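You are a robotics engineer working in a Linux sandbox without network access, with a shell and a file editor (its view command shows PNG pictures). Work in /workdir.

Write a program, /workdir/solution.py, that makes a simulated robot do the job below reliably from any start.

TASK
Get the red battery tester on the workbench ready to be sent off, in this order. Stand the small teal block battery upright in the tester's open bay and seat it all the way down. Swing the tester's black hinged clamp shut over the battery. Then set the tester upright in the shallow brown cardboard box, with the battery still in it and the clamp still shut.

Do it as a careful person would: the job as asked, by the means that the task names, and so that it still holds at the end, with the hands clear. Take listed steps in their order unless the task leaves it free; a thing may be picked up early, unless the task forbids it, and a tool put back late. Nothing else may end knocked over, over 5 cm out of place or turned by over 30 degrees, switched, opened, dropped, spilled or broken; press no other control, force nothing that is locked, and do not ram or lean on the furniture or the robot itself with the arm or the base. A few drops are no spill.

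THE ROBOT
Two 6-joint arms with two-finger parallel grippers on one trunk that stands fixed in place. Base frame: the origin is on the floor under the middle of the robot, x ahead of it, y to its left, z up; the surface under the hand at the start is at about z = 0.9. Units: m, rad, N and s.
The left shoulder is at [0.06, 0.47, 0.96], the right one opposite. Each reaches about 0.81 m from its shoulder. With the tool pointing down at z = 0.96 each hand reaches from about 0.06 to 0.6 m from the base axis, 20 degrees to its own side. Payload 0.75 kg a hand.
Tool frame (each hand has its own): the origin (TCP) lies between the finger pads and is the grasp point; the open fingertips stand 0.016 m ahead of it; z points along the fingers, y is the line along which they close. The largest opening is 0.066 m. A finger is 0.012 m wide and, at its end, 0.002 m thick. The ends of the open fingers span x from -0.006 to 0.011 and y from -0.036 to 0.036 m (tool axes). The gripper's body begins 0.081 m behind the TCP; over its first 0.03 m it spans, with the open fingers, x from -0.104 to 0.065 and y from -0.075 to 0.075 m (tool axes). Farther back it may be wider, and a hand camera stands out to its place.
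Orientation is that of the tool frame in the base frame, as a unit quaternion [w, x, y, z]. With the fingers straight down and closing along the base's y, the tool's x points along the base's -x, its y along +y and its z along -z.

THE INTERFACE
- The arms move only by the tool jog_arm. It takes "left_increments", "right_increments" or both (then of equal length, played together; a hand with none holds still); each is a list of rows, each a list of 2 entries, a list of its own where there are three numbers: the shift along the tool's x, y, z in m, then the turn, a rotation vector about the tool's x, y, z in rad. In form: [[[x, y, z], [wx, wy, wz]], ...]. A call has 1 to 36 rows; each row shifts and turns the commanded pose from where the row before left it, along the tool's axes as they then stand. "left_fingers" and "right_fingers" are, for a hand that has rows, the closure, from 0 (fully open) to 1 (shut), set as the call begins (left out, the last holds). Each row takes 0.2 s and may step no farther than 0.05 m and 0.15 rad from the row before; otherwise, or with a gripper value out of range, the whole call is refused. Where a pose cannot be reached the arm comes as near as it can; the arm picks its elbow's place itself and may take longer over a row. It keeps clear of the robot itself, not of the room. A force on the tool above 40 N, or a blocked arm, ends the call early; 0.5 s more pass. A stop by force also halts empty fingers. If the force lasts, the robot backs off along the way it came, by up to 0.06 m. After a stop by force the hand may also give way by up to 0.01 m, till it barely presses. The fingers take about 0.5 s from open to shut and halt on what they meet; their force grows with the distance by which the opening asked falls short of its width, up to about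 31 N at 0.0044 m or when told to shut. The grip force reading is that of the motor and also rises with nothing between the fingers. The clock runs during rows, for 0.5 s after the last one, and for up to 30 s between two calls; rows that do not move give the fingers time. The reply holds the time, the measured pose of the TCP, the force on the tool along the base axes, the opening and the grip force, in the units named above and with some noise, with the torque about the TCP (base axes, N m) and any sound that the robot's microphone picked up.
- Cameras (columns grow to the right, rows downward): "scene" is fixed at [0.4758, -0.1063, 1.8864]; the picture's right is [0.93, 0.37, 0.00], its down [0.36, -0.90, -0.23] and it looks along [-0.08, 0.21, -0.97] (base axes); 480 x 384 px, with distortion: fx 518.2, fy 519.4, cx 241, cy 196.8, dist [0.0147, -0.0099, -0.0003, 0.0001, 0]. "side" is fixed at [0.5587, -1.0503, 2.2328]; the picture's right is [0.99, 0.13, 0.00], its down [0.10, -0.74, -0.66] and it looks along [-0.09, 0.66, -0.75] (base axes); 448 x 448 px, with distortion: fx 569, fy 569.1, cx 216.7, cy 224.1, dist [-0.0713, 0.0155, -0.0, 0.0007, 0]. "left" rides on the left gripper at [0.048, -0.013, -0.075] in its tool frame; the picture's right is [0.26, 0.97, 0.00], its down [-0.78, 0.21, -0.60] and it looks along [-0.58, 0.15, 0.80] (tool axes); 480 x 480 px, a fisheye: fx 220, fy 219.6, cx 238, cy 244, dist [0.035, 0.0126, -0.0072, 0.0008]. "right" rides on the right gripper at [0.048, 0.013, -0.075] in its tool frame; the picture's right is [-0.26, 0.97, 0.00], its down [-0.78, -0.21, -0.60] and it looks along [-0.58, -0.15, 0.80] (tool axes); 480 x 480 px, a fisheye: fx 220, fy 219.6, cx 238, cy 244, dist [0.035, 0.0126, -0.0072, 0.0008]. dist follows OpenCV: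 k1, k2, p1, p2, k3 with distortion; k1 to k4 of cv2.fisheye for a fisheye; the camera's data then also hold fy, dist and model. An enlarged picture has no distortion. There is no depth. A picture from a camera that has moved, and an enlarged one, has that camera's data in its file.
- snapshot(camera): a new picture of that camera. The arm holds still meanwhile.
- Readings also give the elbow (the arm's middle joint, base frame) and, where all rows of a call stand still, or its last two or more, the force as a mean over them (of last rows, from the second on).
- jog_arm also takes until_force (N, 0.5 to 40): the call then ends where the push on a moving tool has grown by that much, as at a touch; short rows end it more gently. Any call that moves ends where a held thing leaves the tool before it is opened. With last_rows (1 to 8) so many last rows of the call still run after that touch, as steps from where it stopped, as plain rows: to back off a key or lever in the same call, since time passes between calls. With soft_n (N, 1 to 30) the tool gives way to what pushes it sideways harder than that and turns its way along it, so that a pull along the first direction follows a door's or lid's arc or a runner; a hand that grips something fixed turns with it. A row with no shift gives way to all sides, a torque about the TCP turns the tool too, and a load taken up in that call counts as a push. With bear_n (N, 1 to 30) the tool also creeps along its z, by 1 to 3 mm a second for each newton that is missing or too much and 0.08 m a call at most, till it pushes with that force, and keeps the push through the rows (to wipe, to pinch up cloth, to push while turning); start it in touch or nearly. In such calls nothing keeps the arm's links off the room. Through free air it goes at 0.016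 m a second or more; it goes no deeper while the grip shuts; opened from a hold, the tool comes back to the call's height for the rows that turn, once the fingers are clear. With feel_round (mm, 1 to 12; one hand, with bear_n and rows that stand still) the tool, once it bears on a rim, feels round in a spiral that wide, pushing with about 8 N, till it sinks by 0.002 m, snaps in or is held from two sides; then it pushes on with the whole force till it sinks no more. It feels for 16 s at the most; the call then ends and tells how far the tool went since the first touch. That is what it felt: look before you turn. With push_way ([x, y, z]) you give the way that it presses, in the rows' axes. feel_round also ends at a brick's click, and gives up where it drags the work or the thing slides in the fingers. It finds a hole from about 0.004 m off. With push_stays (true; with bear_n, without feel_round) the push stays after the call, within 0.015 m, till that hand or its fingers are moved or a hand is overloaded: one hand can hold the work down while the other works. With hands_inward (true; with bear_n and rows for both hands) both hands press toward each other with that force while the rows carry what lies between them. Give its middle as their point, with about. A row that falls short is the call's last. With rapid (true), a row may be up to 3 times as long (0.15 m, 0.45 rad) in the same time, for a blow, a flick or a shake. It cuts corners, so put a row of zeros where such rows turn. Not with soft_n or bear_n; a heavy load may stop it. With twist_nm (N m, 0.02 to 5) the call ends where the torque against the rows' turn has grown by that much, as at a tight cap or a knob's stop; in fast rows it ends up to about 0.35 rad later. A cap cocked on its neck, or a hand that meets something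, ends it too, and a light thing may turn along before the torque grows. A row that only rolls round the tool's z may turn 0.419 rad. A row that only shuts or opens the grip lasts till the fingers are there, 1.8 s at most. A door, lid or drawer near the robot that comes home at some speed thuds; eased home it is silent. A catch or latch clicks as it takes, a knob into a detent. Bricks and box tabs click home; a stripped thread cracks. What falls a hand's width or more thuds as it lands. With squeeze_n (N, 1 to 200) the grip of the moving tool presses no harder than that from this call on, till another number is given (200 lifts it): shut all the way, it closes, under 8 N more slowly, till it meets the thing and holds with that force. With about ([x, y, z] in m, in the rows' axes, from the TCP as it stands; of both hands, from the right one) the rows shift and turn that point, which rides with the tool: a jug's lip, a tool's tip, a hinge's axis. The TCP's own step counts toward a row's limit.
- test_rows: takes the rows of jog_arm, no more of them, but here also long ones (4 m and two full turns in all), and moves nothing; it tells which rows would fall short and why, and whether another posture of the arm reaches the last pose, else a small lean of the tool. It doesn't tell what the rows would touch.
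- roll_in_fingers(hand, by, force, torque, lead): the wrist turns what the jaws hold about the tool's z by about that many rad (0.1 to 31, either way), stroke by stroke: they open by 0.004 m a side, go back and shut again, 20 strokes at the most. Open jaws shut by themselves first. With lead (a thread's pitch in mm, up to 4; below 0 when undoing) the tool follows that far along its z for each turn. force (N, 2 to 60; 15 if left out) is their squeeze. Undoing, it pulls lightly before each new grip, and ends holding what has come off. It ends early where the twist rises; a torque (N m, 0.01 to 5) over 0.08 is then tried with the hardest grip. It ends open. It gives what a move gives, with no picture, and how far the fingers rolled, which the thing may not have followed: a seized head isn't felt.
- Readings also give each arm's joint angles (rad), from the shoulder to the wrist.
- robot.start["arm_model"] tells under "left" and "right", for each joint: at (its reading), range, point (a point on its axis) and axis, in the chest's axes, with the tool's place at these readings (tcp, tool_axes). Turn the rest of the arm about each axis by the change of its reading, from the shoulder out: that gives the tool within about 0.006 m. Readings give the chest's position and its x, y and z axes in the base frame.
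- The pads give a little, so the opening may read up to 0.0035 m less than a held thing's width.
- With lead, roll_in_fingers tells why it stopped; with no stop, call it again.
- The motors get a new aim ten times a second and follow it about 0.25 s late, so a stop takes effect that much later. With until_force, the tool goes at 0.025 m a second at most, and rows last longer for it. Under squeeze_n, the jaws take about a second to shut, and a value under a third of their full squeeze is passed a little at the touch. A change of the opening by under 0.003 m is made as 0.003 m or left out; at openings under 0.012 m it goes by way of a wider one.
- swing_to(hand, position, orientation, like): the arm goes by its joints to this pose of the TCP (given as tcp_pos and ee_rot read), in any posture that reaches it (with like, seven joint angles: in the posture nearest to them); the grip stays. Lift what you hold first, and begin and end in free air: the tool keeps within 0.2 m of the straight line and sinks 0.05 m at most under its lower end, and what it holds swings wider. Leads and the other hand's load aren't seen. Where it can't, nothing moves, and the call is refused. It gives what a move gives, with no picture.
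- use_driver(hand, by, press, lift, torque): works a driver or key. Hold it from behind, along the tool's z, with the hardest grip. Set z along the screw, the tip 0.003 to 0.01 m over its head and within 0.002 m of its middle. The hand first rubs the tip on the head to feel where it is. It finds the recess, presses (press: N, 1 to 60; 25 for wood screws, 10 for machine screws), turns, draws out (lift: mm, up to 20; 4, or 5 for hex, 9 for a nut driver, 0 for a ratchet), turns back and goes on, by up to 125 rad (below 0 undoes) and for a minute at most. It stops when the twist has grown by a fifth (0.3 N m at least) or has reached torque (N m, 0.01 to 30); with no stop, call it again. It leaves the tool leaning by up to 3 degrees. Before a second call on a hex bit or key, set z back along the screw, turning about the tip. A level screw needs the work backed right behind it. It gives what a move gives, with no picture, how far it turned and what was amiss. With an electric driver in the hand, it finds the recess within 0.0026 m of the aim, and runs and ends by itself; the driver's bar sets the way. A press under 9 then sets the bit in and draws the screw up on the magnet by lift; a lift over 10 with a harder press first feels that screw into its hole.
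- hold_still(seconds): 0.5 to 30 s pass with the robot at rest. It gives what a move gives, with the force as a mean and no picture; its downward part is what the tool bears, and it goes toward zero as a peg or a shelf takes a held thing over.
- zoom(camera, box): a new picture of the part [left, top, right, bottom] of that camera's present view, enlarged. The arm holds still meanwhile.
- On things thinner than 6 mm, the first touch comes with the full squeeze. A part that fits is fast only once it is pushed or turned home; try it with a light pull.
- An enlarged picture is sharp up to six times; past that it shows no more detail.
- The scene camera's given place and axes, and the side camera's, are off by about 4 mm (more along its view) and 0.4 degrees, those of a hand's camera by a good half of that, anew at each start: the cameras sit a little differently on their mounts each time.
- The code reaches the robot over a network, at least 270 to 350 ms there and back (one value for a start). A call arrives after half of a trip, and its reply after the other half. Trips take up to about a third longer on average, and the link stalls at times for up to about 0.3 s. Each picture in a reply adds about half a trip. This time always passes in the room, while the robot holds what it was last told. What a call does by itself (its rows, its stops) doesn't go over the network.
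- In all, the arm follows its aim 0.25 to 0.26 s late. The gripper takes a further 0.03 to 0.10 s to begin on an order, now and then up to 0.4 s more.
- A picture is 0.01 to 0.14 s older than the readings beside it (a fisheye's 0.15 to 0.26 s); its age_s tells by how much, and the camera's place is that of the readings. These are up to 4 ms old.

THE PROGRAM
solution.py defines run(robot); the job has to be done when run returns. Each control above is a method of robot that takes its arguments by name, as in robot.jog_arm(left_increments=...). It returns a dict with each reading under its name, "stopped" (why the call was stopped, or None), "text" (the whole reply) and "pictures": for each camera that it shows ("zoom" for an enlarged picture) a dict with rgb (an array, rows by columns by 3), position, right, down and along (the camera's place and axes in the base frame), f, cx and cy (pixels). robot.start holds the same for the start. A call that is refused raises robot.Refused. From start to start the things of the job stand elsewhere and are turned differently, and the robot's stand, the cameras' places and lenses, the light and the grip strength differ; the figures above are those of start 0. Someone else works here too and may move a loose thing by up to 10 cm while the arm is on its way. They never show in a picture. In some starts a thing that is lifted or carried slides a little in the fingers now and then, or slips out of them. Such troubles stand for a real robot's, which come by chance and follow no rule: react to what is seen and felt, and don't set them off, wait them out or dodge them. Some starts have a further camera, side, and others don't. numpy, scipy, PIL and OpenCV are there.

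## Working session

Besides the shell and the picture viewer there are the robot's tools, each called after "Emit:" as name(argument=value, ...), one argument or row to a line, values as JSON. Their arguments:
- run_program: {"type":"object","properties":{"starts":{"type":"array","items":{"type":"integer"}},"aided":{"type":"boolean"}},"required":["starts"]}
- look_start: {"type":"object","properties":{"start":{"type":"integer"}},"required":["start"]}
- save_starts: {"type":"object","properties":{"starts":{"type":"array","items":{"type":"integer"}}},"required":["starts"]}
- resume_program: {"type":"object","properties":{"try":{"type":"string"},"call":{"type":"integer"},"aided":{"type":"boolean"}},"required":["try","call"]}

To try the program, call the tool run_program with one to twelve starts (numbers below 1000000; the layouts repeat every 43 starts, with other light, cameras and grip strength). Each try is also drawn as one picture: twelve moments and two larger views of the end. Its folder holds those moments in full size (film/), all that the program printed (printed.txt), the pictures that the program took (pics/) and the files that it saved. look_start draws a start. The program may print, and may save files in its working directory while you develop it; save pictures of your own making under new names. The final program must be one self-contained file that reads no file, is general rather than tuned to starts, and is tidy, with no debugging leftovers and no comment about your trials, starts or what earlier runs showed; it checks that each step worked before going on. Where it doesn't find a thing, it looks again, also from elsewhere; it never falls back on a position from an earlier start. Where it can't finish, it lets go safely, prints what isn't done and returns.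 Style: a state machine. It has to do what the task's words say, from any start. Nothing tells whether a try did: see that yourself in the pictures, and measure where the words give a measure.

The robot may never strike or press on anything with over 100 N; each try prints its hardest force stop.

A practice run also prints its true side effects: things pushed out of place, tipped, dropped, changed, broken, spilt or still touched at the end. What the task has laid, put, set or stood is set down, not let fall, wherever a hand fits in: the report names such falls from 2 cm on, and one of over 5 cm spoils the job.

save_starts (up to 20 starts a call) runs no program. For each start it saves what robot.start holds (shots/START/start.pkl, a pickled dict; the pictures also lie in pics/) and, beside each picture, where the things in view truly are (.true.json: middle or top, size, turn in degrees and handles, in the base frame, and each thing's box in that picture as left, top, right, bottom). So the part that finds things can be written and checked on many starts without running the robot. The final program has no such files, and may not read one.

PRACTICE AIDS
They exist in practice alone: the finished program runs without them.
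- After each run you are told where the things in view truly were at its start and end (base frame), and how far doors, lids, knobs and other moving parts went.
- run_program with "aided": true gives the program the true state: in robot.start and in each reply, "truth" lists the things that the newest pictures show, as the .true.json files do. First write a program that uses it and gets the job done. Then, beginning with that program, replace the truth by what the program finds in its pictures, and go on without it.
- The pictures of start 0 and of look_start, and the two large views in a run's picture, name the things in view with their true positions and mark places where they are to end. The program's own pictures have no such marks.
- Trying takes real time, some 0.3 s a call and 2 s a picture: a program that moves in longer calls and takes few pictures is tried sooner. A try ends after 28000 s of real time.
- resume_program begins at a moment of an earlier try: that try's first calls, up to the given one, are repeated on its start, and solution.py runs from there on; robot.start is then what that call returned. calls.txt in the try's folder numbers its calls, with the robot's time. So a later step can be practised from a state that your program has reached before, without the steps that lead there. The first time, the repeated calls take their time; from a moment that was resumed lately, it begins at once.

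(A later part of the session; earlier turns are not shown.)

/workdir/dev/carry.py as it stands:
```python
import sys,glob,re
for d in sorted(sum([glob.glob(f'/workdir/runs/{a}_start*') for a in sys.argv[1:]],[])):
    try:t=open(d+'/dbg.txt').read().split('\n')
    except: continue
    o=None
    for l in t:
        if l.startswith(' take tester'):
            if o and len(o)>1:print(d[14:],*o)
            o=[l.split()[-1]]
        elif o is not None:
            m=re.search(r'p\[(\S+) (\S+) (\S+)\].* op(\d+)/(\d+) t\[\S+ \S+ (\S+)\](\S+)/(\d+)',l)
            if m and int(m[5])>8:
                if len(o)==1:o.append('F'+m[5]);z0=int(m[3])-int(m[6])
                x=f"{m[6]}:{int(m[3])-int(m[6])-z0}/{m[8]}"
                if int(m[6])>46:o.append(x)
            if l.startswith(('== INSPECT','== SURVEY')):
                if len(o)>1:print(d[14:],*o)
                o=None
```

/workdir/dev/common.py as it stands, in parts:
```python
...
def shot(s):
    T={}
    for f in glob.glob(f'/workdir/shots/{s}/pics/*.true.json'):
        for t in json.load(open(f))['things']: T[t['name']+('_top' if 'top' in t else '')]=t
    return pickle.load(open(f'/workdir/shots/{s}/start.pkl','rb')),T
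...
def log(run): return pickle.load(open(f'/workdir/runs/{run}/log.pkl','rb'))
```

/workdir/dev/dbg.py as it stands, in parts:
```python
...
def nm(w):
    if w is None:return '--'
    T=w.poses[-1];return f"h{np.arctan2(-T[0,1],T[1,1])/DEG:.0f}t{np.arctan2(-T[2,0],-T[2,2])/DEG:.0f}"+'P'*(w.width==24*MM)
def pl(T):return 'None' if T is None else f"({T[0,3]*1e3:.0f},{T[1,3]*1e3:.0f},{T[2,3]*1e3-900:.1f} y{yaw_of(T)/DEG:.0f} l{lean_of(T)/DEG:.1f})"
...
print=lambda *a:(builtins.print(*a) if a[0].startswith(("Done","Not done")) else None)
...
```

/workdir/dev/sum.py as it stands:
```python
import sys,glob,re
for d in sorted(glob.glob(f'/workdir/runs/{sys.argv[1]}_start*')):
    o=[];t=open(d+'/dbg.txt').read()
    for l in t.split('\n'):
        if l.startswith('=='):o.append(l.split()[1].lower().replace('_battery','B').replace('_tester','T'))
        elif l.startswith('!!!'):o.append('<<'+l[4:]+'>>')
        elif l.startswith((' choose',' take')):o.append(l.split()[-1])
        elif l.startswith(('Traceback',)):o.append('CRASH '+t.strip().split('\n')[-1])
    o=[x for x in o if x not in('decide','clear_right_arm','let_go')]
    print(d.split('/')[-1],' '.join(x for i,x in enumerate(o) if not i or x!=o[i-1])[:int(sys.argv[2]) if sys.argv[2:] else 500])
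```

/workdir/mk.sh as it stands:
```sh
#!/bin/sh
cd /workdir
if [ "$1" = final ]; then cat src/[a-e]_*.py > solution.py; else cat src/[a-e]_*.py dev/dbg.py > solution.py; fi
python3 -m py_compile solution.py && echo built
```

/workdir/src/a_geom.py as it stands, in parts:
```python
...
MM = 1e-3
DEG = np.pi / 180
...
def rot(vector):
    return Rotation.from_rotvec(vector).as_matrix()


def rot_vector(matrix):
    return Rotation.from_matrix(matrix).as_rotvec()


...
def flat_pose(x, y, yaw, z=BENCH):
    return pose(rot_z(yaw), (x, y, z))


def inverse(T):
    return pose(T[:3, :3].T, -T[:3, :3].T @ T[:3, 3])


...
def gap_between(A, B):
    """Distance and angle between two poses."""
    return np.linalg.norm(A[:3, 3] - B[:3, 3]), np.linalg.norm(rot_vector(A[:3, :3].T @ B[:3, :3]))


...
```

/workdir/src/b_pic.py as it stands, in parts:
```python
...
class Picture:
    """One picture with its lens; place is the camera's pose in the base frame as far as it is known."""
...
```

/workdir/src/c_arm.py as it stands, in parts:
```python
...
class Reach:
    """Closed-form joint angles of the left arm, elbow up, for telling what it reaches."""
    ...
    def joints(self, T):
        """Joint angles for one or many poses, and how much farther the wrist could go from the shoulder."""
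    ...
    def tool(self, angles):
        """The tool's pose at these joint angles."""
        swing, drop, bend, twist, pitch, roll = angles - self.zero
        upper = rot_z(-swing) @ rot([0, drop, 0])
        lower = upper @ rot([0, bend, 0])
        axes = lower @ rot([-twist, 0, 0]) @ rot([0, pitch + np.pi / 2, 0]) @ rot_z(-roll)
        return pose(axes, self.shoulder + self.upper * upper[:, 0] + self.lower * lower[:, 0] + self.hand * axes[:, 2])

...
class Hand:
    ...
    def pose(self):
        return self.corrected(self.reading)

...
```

```bash
cd /workdir && sed -i "s/'P'\*(w.width==24\*MM)/'P'*int(w.width==24*MM)/" dev/p1.py dev/dbg.py && ./mk.sh && (cd dev && (python3 p1.py $(seq 0 21) > /tmp/p1a.txt & python3 p1.py $(seq 22 42) > /tmp/p1b.txt; wait); (tail -n +4 /tmp/p1a.txt;  tail -n +4 /tmp/p1b.txt)| sed 's/push [^ ]* [^ ]* //;s/0\.\([0-9][0-9]\)/\1/g;s/ [0-9]*s$//;s/h-0/h0/g')
```

```text
built
0 (55,14,-27) 13 SHIFT h0t45 (40,32,0) ins h90t25 0.0 lift h-90t48P 0.1
1 (60,16,36) 14 SHIFT h-90t48P (48,19,120) ins h90t30 0.1 lift h-90t48P 0.4
2 (54,12,10) 13 SHIFT h-90t48P (39,24,0) ins h90t20 0.1 lift h-90t48P 0.1
3 (53,19,-84) | 21 TURN h90t15 (47,22,-15) ins h90t25 0.0 lift h-90t48P 0.0
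4 (45,15,-176) | 21 TURN h90t-0 (45,15,120) ins h90t30 1.9 lift h-90t48P 0.1
5 (41,11,9) ins h0t30 7.1 lift h-90t48P 0.1
6 (42,13,82) ins h90t15 0.5 lift h-90t48P 0.1
7 (57,23,2) 12 SHIFT h0t50 (39,17,0) ins h90t20 0.3 lift h-90t48P 0.1
8 (56,13,-91) 8 SHIFT h90t30 (53,22,150) ins h90t35 2.0 lift h-90t48P 0.1
9 (59,10,-122) 105 SHIFT h90t35 (41,28,165) ins h90t15 3.1 lift h-90t48P 1.5
10 (51,16,-107) | 21 TURN h90t15 (45,19,-30) ins h90t25 0.2 lift h-90t48P 0.1
11 (60,18,169) | 21 TURN h90t40 (51,21,150) ins h90t45 1.2 lift h-90t48P 0.1
12 (64,19,143) 13 SHIFT h180t45 (49,34,135) ins h90t40 2.2 lift h-90t48P 0.1
13 (62,14,17) 14 SHIFT h-90t44P (51,23,120) ins h90t25 1.3 lift h-90t48P 0.1
14 (58,23,21) 8 SHIFT h-90t44P (43,41,15) ins h90t25 0.0 lift h-90t48P 0.0
15 (59,12,-10) 16 SHIFT h0t50 (41,21,0) ins h90t15 0.3 lift h-90t48P 0.1
16 (46,15,55) 12 SHIFT h0t50 (40,18,75) ins h90t20 0.1 lift h-90t48P 0.1
17 (41,14,-117) | 21 TURN h90t5 (38,17,-45) ins h90t25 0.0 lift h-90t48P 0.1
18 (55,18,-94) | 21 TURN h90t20 (43,18,-30) ins h90t25 0.0 lift h-90t48P 0.1
19 (62,26,19) 12 SHIFT h0t50 (44,23,0) 55 BAT h0t-30 ins h90t25 0.1 lift h-90t48P 0.0
20 (50,09,133) 20 SHIFT h90t5 (44,12,135) ins h90t25 0.0 lift h-90t48P 2.0
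21 (47,15,153) | 21 TURN h90t-0 (47,15,120) ins h90t25 0.0 lift h-90t48P 0.1
22 (43,16,-73) 64 BAT h0t10 | 21 TURN h90t-0 (43,16,-30) ins h90t20 0.1 lift h-90t48P 0.1
23 (39,13,166) | 21 TURN h90t-0 (39,16,120) ins h90t15 1.1 lift h-90t48P 0.1
24 (57,21,95) ins h180t30 7.7 lift h-90t48P 0.1
25 (63,18,148) 14 SHIFT h180t45 (54,27,135) 7 BAT h0t-30 ins h90t20 0.1 lift h-90t48P 0.1
26 (46,11,117) ins h90t15 0.7 lift h-90t48P 2.0
27 (46,22,175) 8 BAT h0t-20 | 21 TURN h90t-0 (46,22,120) ins h90t25 0.0 lift h-90t48P 0.0
28 (61,12,-15) 22 SHIFT h0t50 (43,24,0) 94 BAT h0t-10 ins h90t25 0.0 lift h-90t48P 0.6
29 (46,07,-5) 12 SHIFT h-90t48P (40,19,0) ins h90t25 2.8 lift h-90t48P 3.3
30 (42,10,84) 77 BAT h0t20 ins h90t15 2.7 lift h-90t48P 0.4
31 (65,20,-151) 11 SHIFT h90t35 (56,29,150) 60 BAT h-90t40 ins h90t20 0.1 lift h-90t48P 0.1
32 (53,16,1) 7 SHIFT h-90t48P (44,31,30) ins h90t25 0.2 lift h-90t48P 0.0
33 (59,20,1) | 23 TURN h0t50 (59,20,45) ins h0t30 7.1 lift h-90t44P 0.9
34 (58,30,-97) | 21 TURN h90t15 (52,30,165) ins h90t25 0.0 lift h-90t48P 0.0
35 (42,11,-24) 69 SHIFT h-90t48P (39,17,-15) ins h90t30 0.3 lift h-90t48P 2.0
36 (40,14,-172) | 21 TURN h90t-0 (40,17,120) ins h90t25 0.0 lift h-90t48P 0.0
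37 (56,12,-159) | 21 TURN h90t20 (53,21,150) ins h90t25 0.0 lift h-90t48P 0.1
38 (55,10,-144) 12 SHIFT h90t25 (49,19,150) ins h90t25 2.7 lift h-90t48P 2.0
39 (55,11,-50) 15 SHIFT h0t50 (40,17,-15) 64 BAT h0t10 ins h90t20 0.1 lift h-90t48P 0.1
40 (64,23,94) 12 SHIFT h-90t48P (46,41,105) ins h90t25 0.1 lift h-90t48P 0.0
41 (43,11,-175) 8 BAT h0t-10 | 22 TURN h90t-0 (43,17,135) ins h90t20 0.1 lift h-90t48P 0.1
42 (52,12,83) 10 SHIFT h-90t48P (40,09,105) ins h90t25 0.0 lift h-90t48P 2.0
```

Emit:
run_program(
  starts=[1,9],
  aided=true,
)

```text
start 1: the program ran to its end; ended at 410 s after 212 calls; force stops 0; side effects: none; picture: runs/020_start1/film.png
truly, at the start (base frame, m): block battery middle [0.455, 0.323, 0.924], turned -139.0 degrees; battery tester bay top [0.61, 0.199, 0.93], turned -54.0 degrees; battery tester contact clamp middle [0.586, 0.232, 1.016], turned to 115.0 degrees (shut 0.0, open 115.0); battery tester middle [0.597, 0.159, 0.939], turned 36.0 degrees; ornament box top [0.58, -0.096, 0.904], turned -177.0 degrees; empty can middle [0.4, -0.5, 0.961], turned -90.0 degrees; pool water tester read button middle [0.537, 0.4, 0.943], slid to -0.0 (shut 0.0, open 0.004); battery tester test button middle [0.637, 0.161, 0.938], slid to -0.0 (shut 0.0, open 0.004); pool water tester light cap middle [0.637, 0.4, 0.973], turned to -0.0 degrees (shut 0.0, open 110.0); pool water tester middle [0.6, 0.4, 0.922], turned -90.0 degrees
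truly, at the end (base frame, m): block battery middle [0.506, -0.069, 0.958], turned 46.0 degrees; battery tester bay top [0.508, -0.069, 0.934], turned -44.0 degrees; battery tester contact clamp middle [0.511, -0.072, 0.988], turned to 1.2 degrees (shut 0.0, open 115.0); battery tester middle [0.502, -0.111, 0.943], turned 46.0 degrees; ornament box top [0.58, -0.096, 0.904], turned -177.0 degrees; empty can middle [0.4, -0.5, 0.961], turned -90.0 degrees; pool water tester read button middle [0.537, 0.4, 0.943], slid to -0.0 (shut 0.0, open 0.004); pool water tester light cap middle [0.637, 0.4, 0.973], turned to -0.0 degrees (shut 0.0, open 110.0); pool water tester middle [0.6, 0.4, 0.922], turned -90.0 degrees; test vial middle [0.68, 0.28, 0.931], turned -180.0 degrees
truly, parts that move: battery tester contact clamp turns from 0 (shut) to 115 (open) degrees: 115 at the start, 1.2 to 115 on the way, 1.2 at the end; pool water tester read button slides from 0 (shut) to 4 (open) mm: -0 at the start, -0 to -0 on the way, -0 at the end; battery tester test button slides from 0 (shut) to 4 (open) mm: -0 at the start, -0 to -0 on the way, -0 at the end; pool water tester light cap turns from 0 (shut) to 110 (open) degrees: -0 at the start, -0 to -0 on the way, -0 at the end; battery drawer slides from 0 (shut) to 400 (open) mm: 0 at the start, 0 to 0 on the way, 0 at the end; bulb drawer slides from 0 (shut) to 400 (open) mm: 0 at the start, 0 to 0 on the way, 0 at the end; pool test drawer slides from 0 (shut) to 400 (open) mm: 0 at the start, 0 to 0 on the way, 0 at the end; date label printer power switch turns from 0 (shut) to 36 (open) degrees: -0 at the start, -0 to -0 on the way, -0 at the end
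Done.

start 9: the program ran to its end; ended at 390 s after 206 calls; force stops 1, the hardest at 40 N; side effects: none; picture: runs/020_start9/film.png
truly, at the start (base frame, m): block battery middle [0.48, 0.177, 0.924], turned -1.0 degrees; battery tester bay top [0.593, 0.061, 0.93], turned 148.0 degrees; battery tester contact clamp middle [0.627, 0.04, 1.016], turned to 115.0 degrees (shut 0.0, open 115.0); battery tester middle [0.59, 0.103, 0.939], turned -122.0 degrees; ornament box top [0.568, -0.145, 0.904], turned -3.0 degrees; battery tester test button middle [0.553, 0.085, 0.938], slid to -0.0 (shut 0.0, open 0.004); ornament box middle [0.568, -0.145, 0.93], turned -3.0 degrees; pool water tester read button middle [0.587, 0.35, 0.943], slid to -0.0 (shut 0.0, open 0.004)
truly, at the end (base frame, m): block battery middle [0.472, -0.09, 0.958], turned 26.0 degrees; battery tester bay top [0.475, -0.09, 0.934], turned -63.0 degrees; battery tester contact clamp middle [0.478, -0.095, 0.988], turned to 1.2 degrees (shut 0.0, open 115.0); battery tester middle [0.456, -0.128, 0.943], turned 27.0 degrees; ornament box top [0.568, -0.145, 0.904], turned -3.0 degrees; empty can middle [0.45, -0.55, 0.961], turned -90.0 degrees; pool water tester read button middle [0.587, 0.35, 0.943], slid to -0.0 (shut 0.0, open 0.004); battery tester test button middle [0.497, -0.132, 0.942], slid to -0.0 (shut 0.0, open 0.004)
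truly, parts that move: battery tester contact clamp turns from 0 (shut) to 115 (open) degrees: 115 at the start, 1.2 to 115 on the way, 1.2 at the end; battery tester test button slides from 0 (shut) to 4 (open) mm: -0 at the start, -0 to -0 on the way, -0 at the end; pool water tester read button slides from 0 (shut) to 4 (open) mm: -0 at the start, -0 to -0 on the way, -0 at the end; pool water tester light cap turns from 0 (shut) to 110 (open) degrees: -0 at the start, -0 to -0 on the way, -0 at the end; battery drawer slides from 0 (shut) to 400 (open) mm: 0 at the start, 0 to 0 on the way, 0 at the end; pool test drawer slides from 0 (shut) to 400 (open) mm: 0 at the start, 0 to 0 on the way, 0 at the end; date label printer power switch turns from 0 (shut) to 36 (open) degrees: -0 at the start, -0 to -0 on the way, -0 at the end
Done.
```

```bash
cd /workdir && python3 dev/sum.py 020 900; python3 dev/carry.py 020
```

```text
020_start1 survey shift h-90t44P inspect takeB h90t20 seatB <<the tester is not seen standing where it was>> survey takeB h90t35 seatB inspect <<the battery is not seated in the bay>> survey shut_clamp h180t30 inspect takeT h-90t48P <<the tester has moved>> survey takeT h-90t44P <<the tester has moved>> survey takeT h-90t48P <<the tester has moved>> survey takeT h-90t52P <<the tester has moved>> survey takeT h-90t48P <<the tester has moved>> survey takeT h-90t44P boxT inspect withdraw
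020_start9 survey shift h90t40 <<the tester has moved>> survey shift h90t55 inspect shift h-0t-0 takeB h90t40 seatB inspect shift h90t35 <<the arm stopped short (stopped in row 4 (left hand): the force on the tool passed its limit at 40 N (the readings are from after the stop); the commanded pose is now the measured one)>> survey shift h90t5 inspect shut_clamp h180t30 inspect takeT h-90t48P boxT <<the arm stopped short (out of reach)>> survey withdraw
020_start1 h-90t44P F23 47:0/1 54:0/1 51:6/3 57:2/6 52:1/7
020_start1 h-90t44P F22 49:1/1 129:4/2 117:9/1 118:9/1
020_start9 h90t55 F33 49:-1/0 54:-1/0 65:-5/2 61:-5/1 50:-4/1
020_start9 h90t35 F33 48:0/1 53:-1/0
020_start9 h90t5 F33 49:-1/1 51:-1/0 61:-2/1 50:-1/0
020_start9 h-90t48P F33 47:1/1 55:0/0 137:-3/1 123:9/3 50:9/2
```

```bash
cd /workdir && cat > dev/tr.sh <<'E'
#!/bin/sh
# tr.sh RUN [lines before] [max troubles]
grep -m ${3:-9} -B ${2:-4} '^!!!' /workdir/runs/$1/dbg.txt | cut -c1-${4:-135}
E
chmod +x dev/tr.sh; dev/tr.sh 020_start1 6 4; echo; dev/tr.sh 020_start9 5
```

```text
   .52 t92 n10 p[422 332 103] e[2 2 -0] q[-6 9] s150 F18 op25/23 t[414 185 39]95/0 a[427 332 94]162/4 cl115  
   .53 t95 n12 p[479 253 109] e[0 -1 -0] q[-7 9] s27 F33 op25/23 t[414 185 39]95/0 a[483 260 99]105/3 cl115  
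   fit_held_battery #54 0.92 0.69 58 (479,253,67.1 y109 l1.3)
   tip in load [0.2 1.9 25.8] turn [-1 -0 0]
   refit_tester #55 0.21 0.21 39 (476,200,3.2 y102 l5.8)
   search_tester #55 0.14 0.14 45 (470,141,-24.5 y-82 l2.9)
!!! the tester is not seen standing where it was
--
   refit_tester #109 0.88 0.88 321 (407,171,6.3 y100 l1.5)
   clamp_angle 114 0.95
   fit_tester #109 0.86 0.86 361 (407,171,6.2 y100 l1.6)
   clamp_angle 112 0.96
   fit_tester #109 0.86 0.86 361 (407,171,6.2 y100 l1.6)
   fit_battery #109 0.63 0.00 0 (380,204,31.3 y101 l0.5)
!!! the battery is not seated in the bay
--
== DECIDE T(404,179,0.0 y96 l0.0) BNone cl0 loadedTrue skew[-0.3 0.4 -5.2] off[-12 -3 5]
== TAKE_TESTER T(404,179,0.0 y96 l0.0) BNone cl0 loadedTrue skew[-0.3 0.4 -5.2] off[-12 -3 5]
 choose h-90t48P
 take tester h-90t48P
   .128 t242 n20 p[306 201 96] e[-2 -2 3] q[-17 10] s252 F15 op46/0 t[414 185 39]96/0 a[385 216 54]96/0 cl1  
   refit_tester #129 0.83 0.83 266 (386,151,1.2 y90 l5.6)
!!! the tester has moved
--
== DECIDE T(403,174,0.0 y96 l0.0) BNone cl0 loadedTrue skew[-0.1 -0.2 -5.3] off[-13 -9 4]
== TAKE_TESTER T(403,174,0.0 y96 l0.0) BNone cl0 loadedTrue skew[-0.1 -0.2 -5.3] off[-13 -9 4]
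 choose h-90t44P
 take tester h-90t44P
   .140 t269 n10 p[310 197 99] e[-0 -1 3] q[17 -8] s242 F17 op46/0 t[414 185 39]96/0 a[385 216 54]96/0 cl1  
   refit_tester #141 0.83 0.83 251 (387,146,4.7 y91 l5.9)
!!! the tester has moved

== DECIDE T(596,106,0.0 y-122 l0.0) B(483,179,0.0 y5 l0.0) cl115 loadedFalse skew[3.0 -2.8 -0.7] off[-1 -6 5]
== SHIFT T(596,106,0.0 y-122 l0.0) B(483,179,0.0 y5 l0.0) cl115 loadedFalse skew[3.0 -2.8 -0.7] off[-1 -6 5]
 take tester h90t40
   .18 t38 n19 p[560 84 90] e[-2 -4 -1] q[-8 10] s65 F24 op56/0 t[669 97 39]-128/0 a[480 177 24]-1/0 cl115  
   refit_tester #19 0.85 0.85 306 (677,102,2.8 y-128 l0.2)
!!! the tester has moved
--
   .126 t234 n3 p[459 163 65] e[1 0 8] q[-35 0] s47 F24 op40/33 t[488 147 40]135/0 a[445 153 55]134/0 cl115  
   .127 t235 n3 p[459 162 65] e[1 -1 7] q[-44 -15] s47 F21 op40/33 t[488 146 39]135/0 a[445 152 54]135/0 cl115  
 lower (458,163,47.8 y45 l144.5)
   .128 t237 n5 p[459 162 64] e[1 -2 17] q[-62 -36] s48 F4 op40/32 t[488 146 39]135/0 a[445 152 54]135/0 cl115 stopped in row 4 (left h
   .129 t238 n0 p[459 162 65] e[0 -1 17] q[-0 -2] s48 F25 op40/33 t[487 146 40]135/0 a[444 152 54]134/0 cl115  
!!! the arm stopped short (stopped in row 4 (left hand): the force on the tool passed its limit at 40 N (the readings are from after th
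--
   .191 t362 n4 p[477 -55 71] e[2 -1 6] q[8 -1] s58 F11 op23/33 t[457 -128 44]27/0 a[473 -90 58]27/0 cl1  
   .192 t364 n2 p[476 -54 71] e[1 -0 4] q[4 12] s58 F17 op23/33 t[457 -128 43]27/0 a[472 -90 58]27/0 cl1  
   .193 t365 n2 p[476 -54 71] e[1 -0 4] q[-1 10] s58 F14 op23/33 t[456 -128 44]27/0 a[472 -90 58]26/0 cl1  
   .194 t367 n4 p[476 -54 71] e[1 -0 4] q[0 7] s58 F4 op46/0 t[456 -128 43]27/0 a[472 -90 58]26/0 cl1  ["left hand out of reach, approa
   .195 t368 n0 p[475 -53 68] e[0 1 1] q[2 -1] s58 F19 op46/0 t[456 -128 43]27/0 a[472 -90 58]26/0 cl1  
!!! the arm stopped short (out of reach)
```

```bash
cd /workdir && grep -n -A3 '^   \.194 ' runs/020_start9/dbg.txt | head -1; sed -n '/^   .112 /,/^   .128 /p' runs/020_start9/dbg.txt | cut -c1-130; sed -n '2,60p' runs/020_start1/dbg.txt | cut -c1-130
```

```text
307:   .194 t367 n4 p[476 -54 71] e[1 -0 4] q[0 7] s58 F4 op46/0 t[456 -128 43]27/0 a[472 -90 58]26/0 cl1  ["left hand out of reach, approached as far as the arm can: row 1 (row 1: the arm can't take that pose from this posture; short by 0.0 m and 0.07 rad)"]
   .112 t210 n1 p[581 122 63] e[0 2 -7] q[34 3] s39 F25 op56/0 t[576 145 39]-93/0 a[600 109 54]-94/0 cl115  
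   .113 t211 n3 p[582 120 71] e[1 -0 1] q[39 6] s37 F10 op56/0 t[576 145 39]-93/0 a[600 109 54]-94/0 cl115  
   refit_tester #114 0.90 0.90 309 (583,154,-0.4 y-93 l0.1)
   .115 t214 n5 p[593 119 58] e[-1 -0 6] q[-11 16] s35 F28 op56/0 t[576 145 39]-93/0 a[600 109 54]-94/0 cl115  
   .116 t215 n3 p[595 119 54] e[0 -1 2] q[-13 16] s34 F28 op56/0 t[576 145 39]-93/0 a[600 109 54]-94/0 cl115  
   .117 t217 n2 p[595 120 48] e[1 1 -2] q[-10 2] s35 F15 op56/0 t[577 145 39]-93/0 a[601 109 54]-94/0 cl115  
   .118 t220 n8 p[596 120 48] e[1 1 -1] q[-9 -0] s35 F8 op40/33 t[577 144 39]-94/0 a[601 108 54]-94/0 cl115  
   best_fit #119 0.77 0.77 117 (584,154,0.3 y-94 l0.6)
   tip in load [32.9 20.8 33.5] turn [-1 0 -1]
   .120 t222 n4 p[594 120 57] e[-2 0 -7] q[31 18] s31 F16 op40/33 t[575 146 48]-93/1 a[599 109 62]-94/1 cl115  
   .121 t223 n3 p[597 120 61] e[1 -0 -2] q[40 11] s30 F11 op40/33 t[578 145 53]-94/0 a[602 109 67]-94/0 cl115  
   best_fit #122 0.76 0.76 117 (584,154,13.3 y-93 l0.9)
   tip in load [32.9 20.7 33.6] turn [-1 0 -1]
 put (492,150,0.0 y135 l0.0)
   .123 t230 n24 p[460 165 68] e[2 1 4] q[-8 15] s47 F20 op40/32 t[489 149 42]135/2 a[446 155 57]135/2 cl115  
   best_fit #124 0.81 0.81 125 (495,152,21.0 y134 l1.6)
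   tip in load [32.7 21.2 33.0] turn [-1 -0 -1]
   .125 t232 n2 p[459 164 66] e[1 1 8] q[-26 1] s48 F17 op40/33 t[488 148 40]135/1 a[445 154 56]135/1 cl115  
   .126 t234 n3 p[459 163 65] e[1 0 8] q[-35 0] s47 F24 op40/33 t[488 147 40]135/0 a[445 153 55]134/0 cl115  
   .127 t235 n3 p[459 162 65] e[1 -1 7] q[-44 -15] s47 F21 op40/33 t[488 146 39]135/0 a[445 152 54]135/0 cl115  
 lower (458,163,47.8 y45 l144.5)
   .128 t237 n5 p[459 162 64] e[1 -2 17] q[-62 -36] s48 F4 op40/32 t[488 146 39]135/0 a[445 152 54]135/0 cl115 stopped in row 4 (l
== SURVEY TNone BNone cl115 loadedFalse skew[0.0 0.0 0.0] off[0 0 0]
   .1 t2 n6 p[304 192 279] e[-1 -0 -1] q[20 -7] s72 F23 op66/0 t[597 159 39]36/0 a[455 323 24]-139/0 cl115  
   search_tester #2 0.92 0.92 389 (585,149,0.2 y37 l0.2)
   search_tester #3 0.30 0.30 142 (596,213,-0.4 y35 l0.1)
   search_tester #4 0.89 0.89 362 (603,153,15.3 y41 l3.9)
   .5 t8 n10 p[515 152 184] e[1 -1 -5] q[-2 -1] s34 F20 op66/0 t[597 159 39]36/0 a[455 323 24]-139/0 cl115  
   refit_tester #6 0.94 0.94 377 (604,138,5.6 y38 l5.6)
   clamp_angle 114 0.85
   fit_tester #6 0.91 0.91 408 (603,138,5.7 y38 l5.4)
   clamp_angle 114 0.86
   fit_tester #6 0.91 0.91 408 (603,138,5.7 y38 l5.4)
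   search_box (573,-104,0.0 y3 l0.0) 0.30
   .8 t14 n13 p[389 103 259] e[-1 2 1] q[24 -6] s150 F15 op66/0 t[597 159 39]36/0 a[455 323 24]-139/0 cl115  
   search_box (568,-102,0.0 y3 l0.0) 0.30
   .10 t18 n11 p[448 314 157] e[1 1 -1] q[-7 6] s118 F20 op66/0 t[597 159 39]36/0 a[455 323 24]-139/0 cl115  
   search_battery #11 0.97 0.88 75 (443,323,2.6 y45 l1.7)
   marked_way_round (443,323,2.6 y-135 l1.7) 1.02
   find_obstacles [671 283 10 7 42] [588 406 98 60 42] [581 397 92 48 66] [575 395 62 46 90] [502 366 16 12 90] [568 392 42 30 126
   .13 t23 n10 p[573 396 141] e[-1 -2 -4] q[-4 12] s92 F20 op66/0 t[597 159 39]36/0 a[455 323 24]-139/0 cl115  
   find_obstacles [671 283 10 7 42] [590 406 98 58 42] [588 401 95 53 66] [506 368 14 8 90] [598 400 46 80 90] [596 398 36 50 126]
== DECIDE T(585,149,0.0 y37 l0.0) B(443,322,0.0 y-135 l0.0) cl115 loadedFalse skew[1.4 5.2 -1.6] off[-7 0 0]
== SHIFT T(585,149,0.0 y37 l0.0) B(443,322,0.0 y-135 l0.0) cl115 loadedFalse skew[1.4 5.2 -1.6] off[-7 0 0]
 take tester h-90t44P
   .15 t30 n19 p[558 241 98] e[-1 -0 2] q[-10 14] s149 F18 op46/0 t[597 159 39]36/0 a[455 323 24]-139/0 cl115  
   refit_tester #16 0.83 0.83 307 (588,169,-4.4 y40 l4.0)
   .17 t33 n5 p[575 240 76] e[-1 -1 -0] q[-9 15] s134 F19 op46/0 t[597 159 39]36/0 a[455 323 24]-139/0 cl115  
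   refit_tester #18 0.77 0.77 246 (595,163,0.5 y40 l0.4)
   .19 t36 n5 p[588 226 62] e[3 -1 1] q[-4 3] s124 F7 op46/0 t[597 159 39]36/0 a[455 323 24]-139/0 cl115  
   .20 t37 n1 p[585 226 57] e[-0 -1 -3] q[36 -11] s126 F20 op46/0 t[597 159 39]36/0 a[455 323 24]-139/0 cl115  
   .21 t38 n1 p[584 229 56] e[-2 2 -4] q[37 3] s128 F10 op46/0 t[597 159 39]36/0 a[455 323 24]-139/0 cl115  
   .22 t39 n1 p[587 227 62] e[1 1 1] q[37 10] s126 F8 op46/0 t[597 159 39]36/0 a[455 323 24]-139/0 cl115  
   .23 t42 n8 p[587 227 64] e[1 0 3] q[34 6] s125 F3 op24/23 t[599 160 40]35/0 a[455 323 24]-139/0 cl115  
   best_fit #24 0.84 0.84 174 (595,163,1.4 y39 l0.6)
   tip in load [33.6 45.9 48.4] turn [1 0 -1]
   .25 t44 n4 p[586 226 71] e[-2 -1 -8] q[44 14] s122 F13 op24/23 t[596 160 47]35/1 a[455 323 24]-139/0 cl115  
   .26 t45 n3 p[587 227 78] e[-0 0 -0] q[45 12] s120 F12 op24/23 t[599 161 54]35/1 a[455 323 24]-139/0 cl115  
   best_fit #27 0.78 0.78 163 (595,163,15.9 y39 l0.9)
   tip in load [33.6 45.9 48.4] turn [1 0 -1]
 put (465,209,0.0 y105 l0.0)
   .28 t48 n8 p[535 184 81] e[1 -1 2] q[32 3] s153 F7 op24/23 t[591 148 51]73/3 a[455 323 24]-139/0 cl115  
   .29 t51 n9 p[402 227 83] e[-2 -1 5] q[27 -2] s220 F19 op24/23 t[478 224 57]106/6 a[455 323 24]-139/0 cl114  
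   .30 t52 n3 p[403 229 77] e[-1 1 0] q[-13 13] s221 F12 op24/23 t[479 226 52]106/7 a[455 323 24]-139/0 cl114  
   best_fit #31 0.83 0.83 193 (459,209,9.9 y105 l6.0)
   tip in load [33.8 45.3 49.0] turn [6 -0 0]
 lower (404,228,62.6 y-165 l136.0)
   .32 t54 n4 p[406 226 69] e[2 -2 6] q[-17 -10] s222 F8 op24/23 t[483 224 46]106/5 a[455 323 24]-139/0 cl115  
   .33 t55 n2 p[405 227 65] e[1 -1 0] q[-13 -13] s224 F8 op24/22 t[483 224 44]105/3 a[455 323 24]-139/0 cl115  
   .34 t56 n2 p[404 228 61] e[-0 -0 0] q[-16 -10] s227 F10 op24/23 t[482 224 42]105/2 a[455 323 24]-139/0 cl115  
   .35 t58 n2 p[404 229 59] e[-0 1 2] q[-24 -7] s228 F9 op24/23 t[482 225 41]105/1 a[455 323 24]-139/0 cl115  
   .36 t59 n2 p[405 229 56] e[1 1 1] q[-25 -4] s228 F12 op24/23 t[483 225 39]105/0 a[455 323 24]-139/0 cl115  
   .37 t60 n2 p[406 229 56] e[2 1 4] q[-29 -12] s228 F15 op24/23 t[484 224 39]104/0 a[455 323 24]-139/0 cl115  
   .38 t62 n4 p[404 228 47] e[-1 0 -5] q[-13 -6] s229 F5 op46/0 t[484 224 39]104/0 a[455 323 24]-139/0 cl115  
   .39 t65 n8 p[370 218 93] e[-0 -0 -0] q[22 11] s221 F11 op46/0 t[484 224 39]104/0 a[455 323 24]-139/0 cl115  
== INSPECT T(465,209,0.0 y105 l0.0) B(443,322,0.0 y-135 l0.0) cl115 loadedFalse skew[1.2 1.6 -1.6] off[-7 0 -0]
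   .40 t71 n27 p[474 288 192] e[0 1 3] q[3 -2] s55 F12 op66/0 t[484 224 39]104/0 a[455 323 24]-139/0 cl115  
   refit_tester #41 0.90 0.90 381 (481,227,-8.2 y108 l2.3)
   clamp_angle 114 0.91
   fit_tester #41 0.86 0.86 408 (481,227,-8.0 y108 l2.4)
   clamp_angle 114 0.91
```

```bash
cd /workdir && cat > dev/cal4.py <<'E'
from common import *
from scipy.optimize import least_squares
def data(run):
    s=int(run.split('start')[1]);st,_=shot(s%43);R=Reach(st);D={}
    for k,d in log(run):
        if k not in('fit_tester','refit_tester','search_tester') or not d or not d['p']['on_hand'] or d['seen'] is None or (d['share'] or 0)<.72:continue
        t=d['p']['truth'].get('battery tester')
        if not t or t['tilt'] or t['centre'][2]>.944:continue
        c=Picture(d['p']['pic']).place;T=flat_pose(*t['centre'][:2],t['yaw']*DEG,.9 if t['centre'][2]<.941 else .904)
        M=c@inverse(d['mount']);P=T@inverse(d['seen'])@inverse(d['mount'])
        if gap_between(M,P)[0]<.04:D[d['p']['n']]=(M,P,T)
    return R,list(D.values())
def err(A,B):return np.r_[(A[:3,3]-B[:3,3])*1e3,rot_vector(A[:3,:3]@B[:3,:3].T)/DEG]
def torq(R,q):
    T=R.tool(q);w=T[:3,3]-R.hand*T[:3,2];c=T[:3,3]-.5*R.hand*T[:3,2];out=[]
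    for j in range(6):
        d=np.zeros(6);d[j]=1e-4;T2=R.tool(q+d);out.append(-((T2[:3,3]-.5*R.hand*T2[:3,2])[2]-c[2])/1e-4)
    return np.array(out)
if __name__=='__main__':
  for run in sys.argv[1:]:
    R,D=data(run);Q=[R.joints(M)[0] for M,P,T in D];G=[torq(R,q) for q in Q];print(run,len(D))
    def pred(x,M,q,g):
        return R.tool(q+x[:6]*DEG+x[6:12]*DEG*g/[1,.5,.3,.05,.1,1])@inverse(R.tool(q))@M@pose(rot(x[15:18]*DEG),x[12:15]*MM)
    for name,idx in(('none',[]),('q',range(6)),('q+g',[0,1,2,3,4,5,7,8,9,10]),('q+tool',[*range(6),*range(12,18)]),('all',[0,1,2,3,4,5,7,8,9,10,*range(12,18)])):
        idx=list(idx)
        def full(y):x=np.zeros(18);x[idx]=y;return x
        def res(y):return np.array([err(pred(full(y),M,q,g),P) for (M,P,T),q,g in zip(D,Q,G)])
        y=least_squares(lambda y:np.r_[(res(y)/[2,2,2,.5,.5,.5]).ravel(),y/5],np.zeros(len(idx)),loss='soft_l1').x if idx else np.zeros(0)
        print(f'  {name:7}',np.round(np.sqrt((res(y)**2).mean(0)),1),np.round(y,1))
E
cd dev; python3 cal4.py 019_start1 020_start1 019_start9 020_start9 019_start10 019_start11
```

```text
019_start1 15
  none    [ 7.5 11.9  2.4  3.6  2.9  3. ] []
  q       [5.8 4.5 2.4 0.4 1.2 0.4] [-1.2  1.4 -2.8  0.3  3.9 -5.7]
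  q+g     [5.  5.1 1.7 0.5 0.9 0.5] [-1.2  3.3 -4.1  0.6  3.2 -5.8 -1.8  1.  -0.3  3.4]
  q+tool  [3.6 4.7 1.5 0.5 0.7 0.3] [-0.9  1.1 -1.1 -0.   3.3 -2.5 -7.6 -1.5 -3.2  0.6  0.4  2.4]
  all     [3.4 5.  1.5 0.5 0.6 0.3] [-0.9  2.1 -2.1  0.2  2.8 -2.5 -0.8  0.6 -0.4  1.7 -6.1 -0.2 -3.4  0.3  0.6  2.5]
020_start1 34
  none    [7.9 9.9 5.6 3.3 2.  4.2] []
  q       [5.9 4.1 2.9 0.6 0.6 0.6] [-1.   1.3 -2.3  0.3  4.6 -4.9]
  q+g     [5.4 4.  1.5 0.7 0.7 0.6] [-0.9  2.4 -4.8  0.3  4.7 -4.9 -1.3  2.4 -0.2 -1.6]
  q+tool  [4.  4.1 2.1 0.7 0.5 0.5] [-1.2  1.1 -1.4  0.4  3.9 -2.6 -6.3 -0.4 -0.9  0.5  0.2  2.5]
  all     [3.8 4.2 1.4 0.7 0.5 0.4] [-1.2  1.8 -3.8  0.4  4.  -2.6 -0.8  2.4  0.2 -0.6 -6.6 -0.3 -0.9  0.6  0.   2.6]
019_start9 27
  none    [ 8.7  9.5 14.2  1.5  3.2  0.9] []
  q       [ 6.5  6.8 13.6  0.9  2.   0.6] [ 1.9 -0.8  1.3 -3.6 -1.9  1.4]
  q+g     [7.5 6.  9.3 0.8 2.3 0.6] [ 1.9 -2.3 -8.7 -3.8 -0.3  1.4  1.4  9.   0.6 -4.3]
  q+tool  [ 7.3  6.7 11.7  0.9  2.   0.5] [ 1.9  0.3 -0.4 -3.6 -1.4  0.6  4.5  2.4 -2.8 -0.   0.  -0.7]
  all     [6.9 6.2 8.5 0.8 2.4 0.5] [ 1.9 -1.4 -8.2 -3.7 -0.3  0.7  1.3  7.9  0.8 -3.3 -0.1  1.  -4.2  0.  -0.8 -0.7]
020_start9 23
  none    [7.5 9.9 4.9 1.7 3.6 1.1] []
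  q       [2.3 3.5 2.1 0.3 0.9 0.6] [ 2.1 -1.   1.8 -4.1 -2.4  2.2]
  q+g     [2.3 3.6 1.7 0.4 0.8 0.5] [ 2.1 -1.5 -0.6 -4.1 -2.2  2.1  0.3  2.3  0.3 -0.8]
  q+tool  [2.7 2.9 1.5 0.4 0.7 0.3] [ 2.  -0.6  0.8 -3.9 -1.9  1.   3.5 -1.2 -0.8 -0.5 -0.3 -1. ]
  all     [2.3 3.2 1.6 0.3 0.7 0.3] [ 2.  -0.9 -0.6 -3.9 -1.8  1.   0.1  1.6  0.9  0.1  1.  -1.  -0.  -0.5 -0.8 -1. ]
019_start10 15
  none    [5.4 4.  5.2 0.7 2.2 1.6] []
  q       [4.4 3.8 2.  0.6 0.6 0.4] [ 0.6 -1.4  1.6 -1.2 -2.2 -0.8]
  q+g     [4.4 3.8 2.  0.6 0.6 0.4] [ 0.5 -1.5  1.8 -1.3 -2.2 -0.9  0.1 -0.2  0.2  0.2]
  q+tool  [3.3 3.6 1.7 0.6 0.7 0.4] [ 0.6 -0.8  1.6 -1.2 -2.4 -0.3 -1.2  1.4 -5.2  0.1 -0.3  0.3]
  all     [2.9 3.7 1.9 0.6 0.7 0.4] [ 0.7 -0.2  2.5 -1.1 -2.1 -0.4 -0.5 -0.8  0.4 -0.2 -2.6  2.  -6.1 -0.  -0.7  0.4]
019_start11 11
  none    [3.  3.8 4.1 2.2 0.9 1.1] []
  q       [2.8 3.  2.7 0.5 0.6 0.3] [-0.4 -0.9  1.2  1.6 -1.8  0.3]
  q+g     [2.4 2.5 3.4 0.6 0.4 0.3] [-0.3  0.4  2.8  1.6 -1.9  0.3 -1.3 -1.5  0.3  0.7]
  q+tool  [2.7 2.2 2.6 0.5 0.5 0.3] [-0.4 -0.6  0.9  1.7 -1.7  0.1  0.7 -1.9 -1.7 -0.3  0.  -0.1]
  all     [1.9 2.1 3.2 0.5 0.5 0.3] [-0.4  0.9  3.2  1.7 -1.9  0.1 -1.5 -2.1  0.4  1.5 -0.9 -1.8 -2.  -0.2 -0.5 -0.1]
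```

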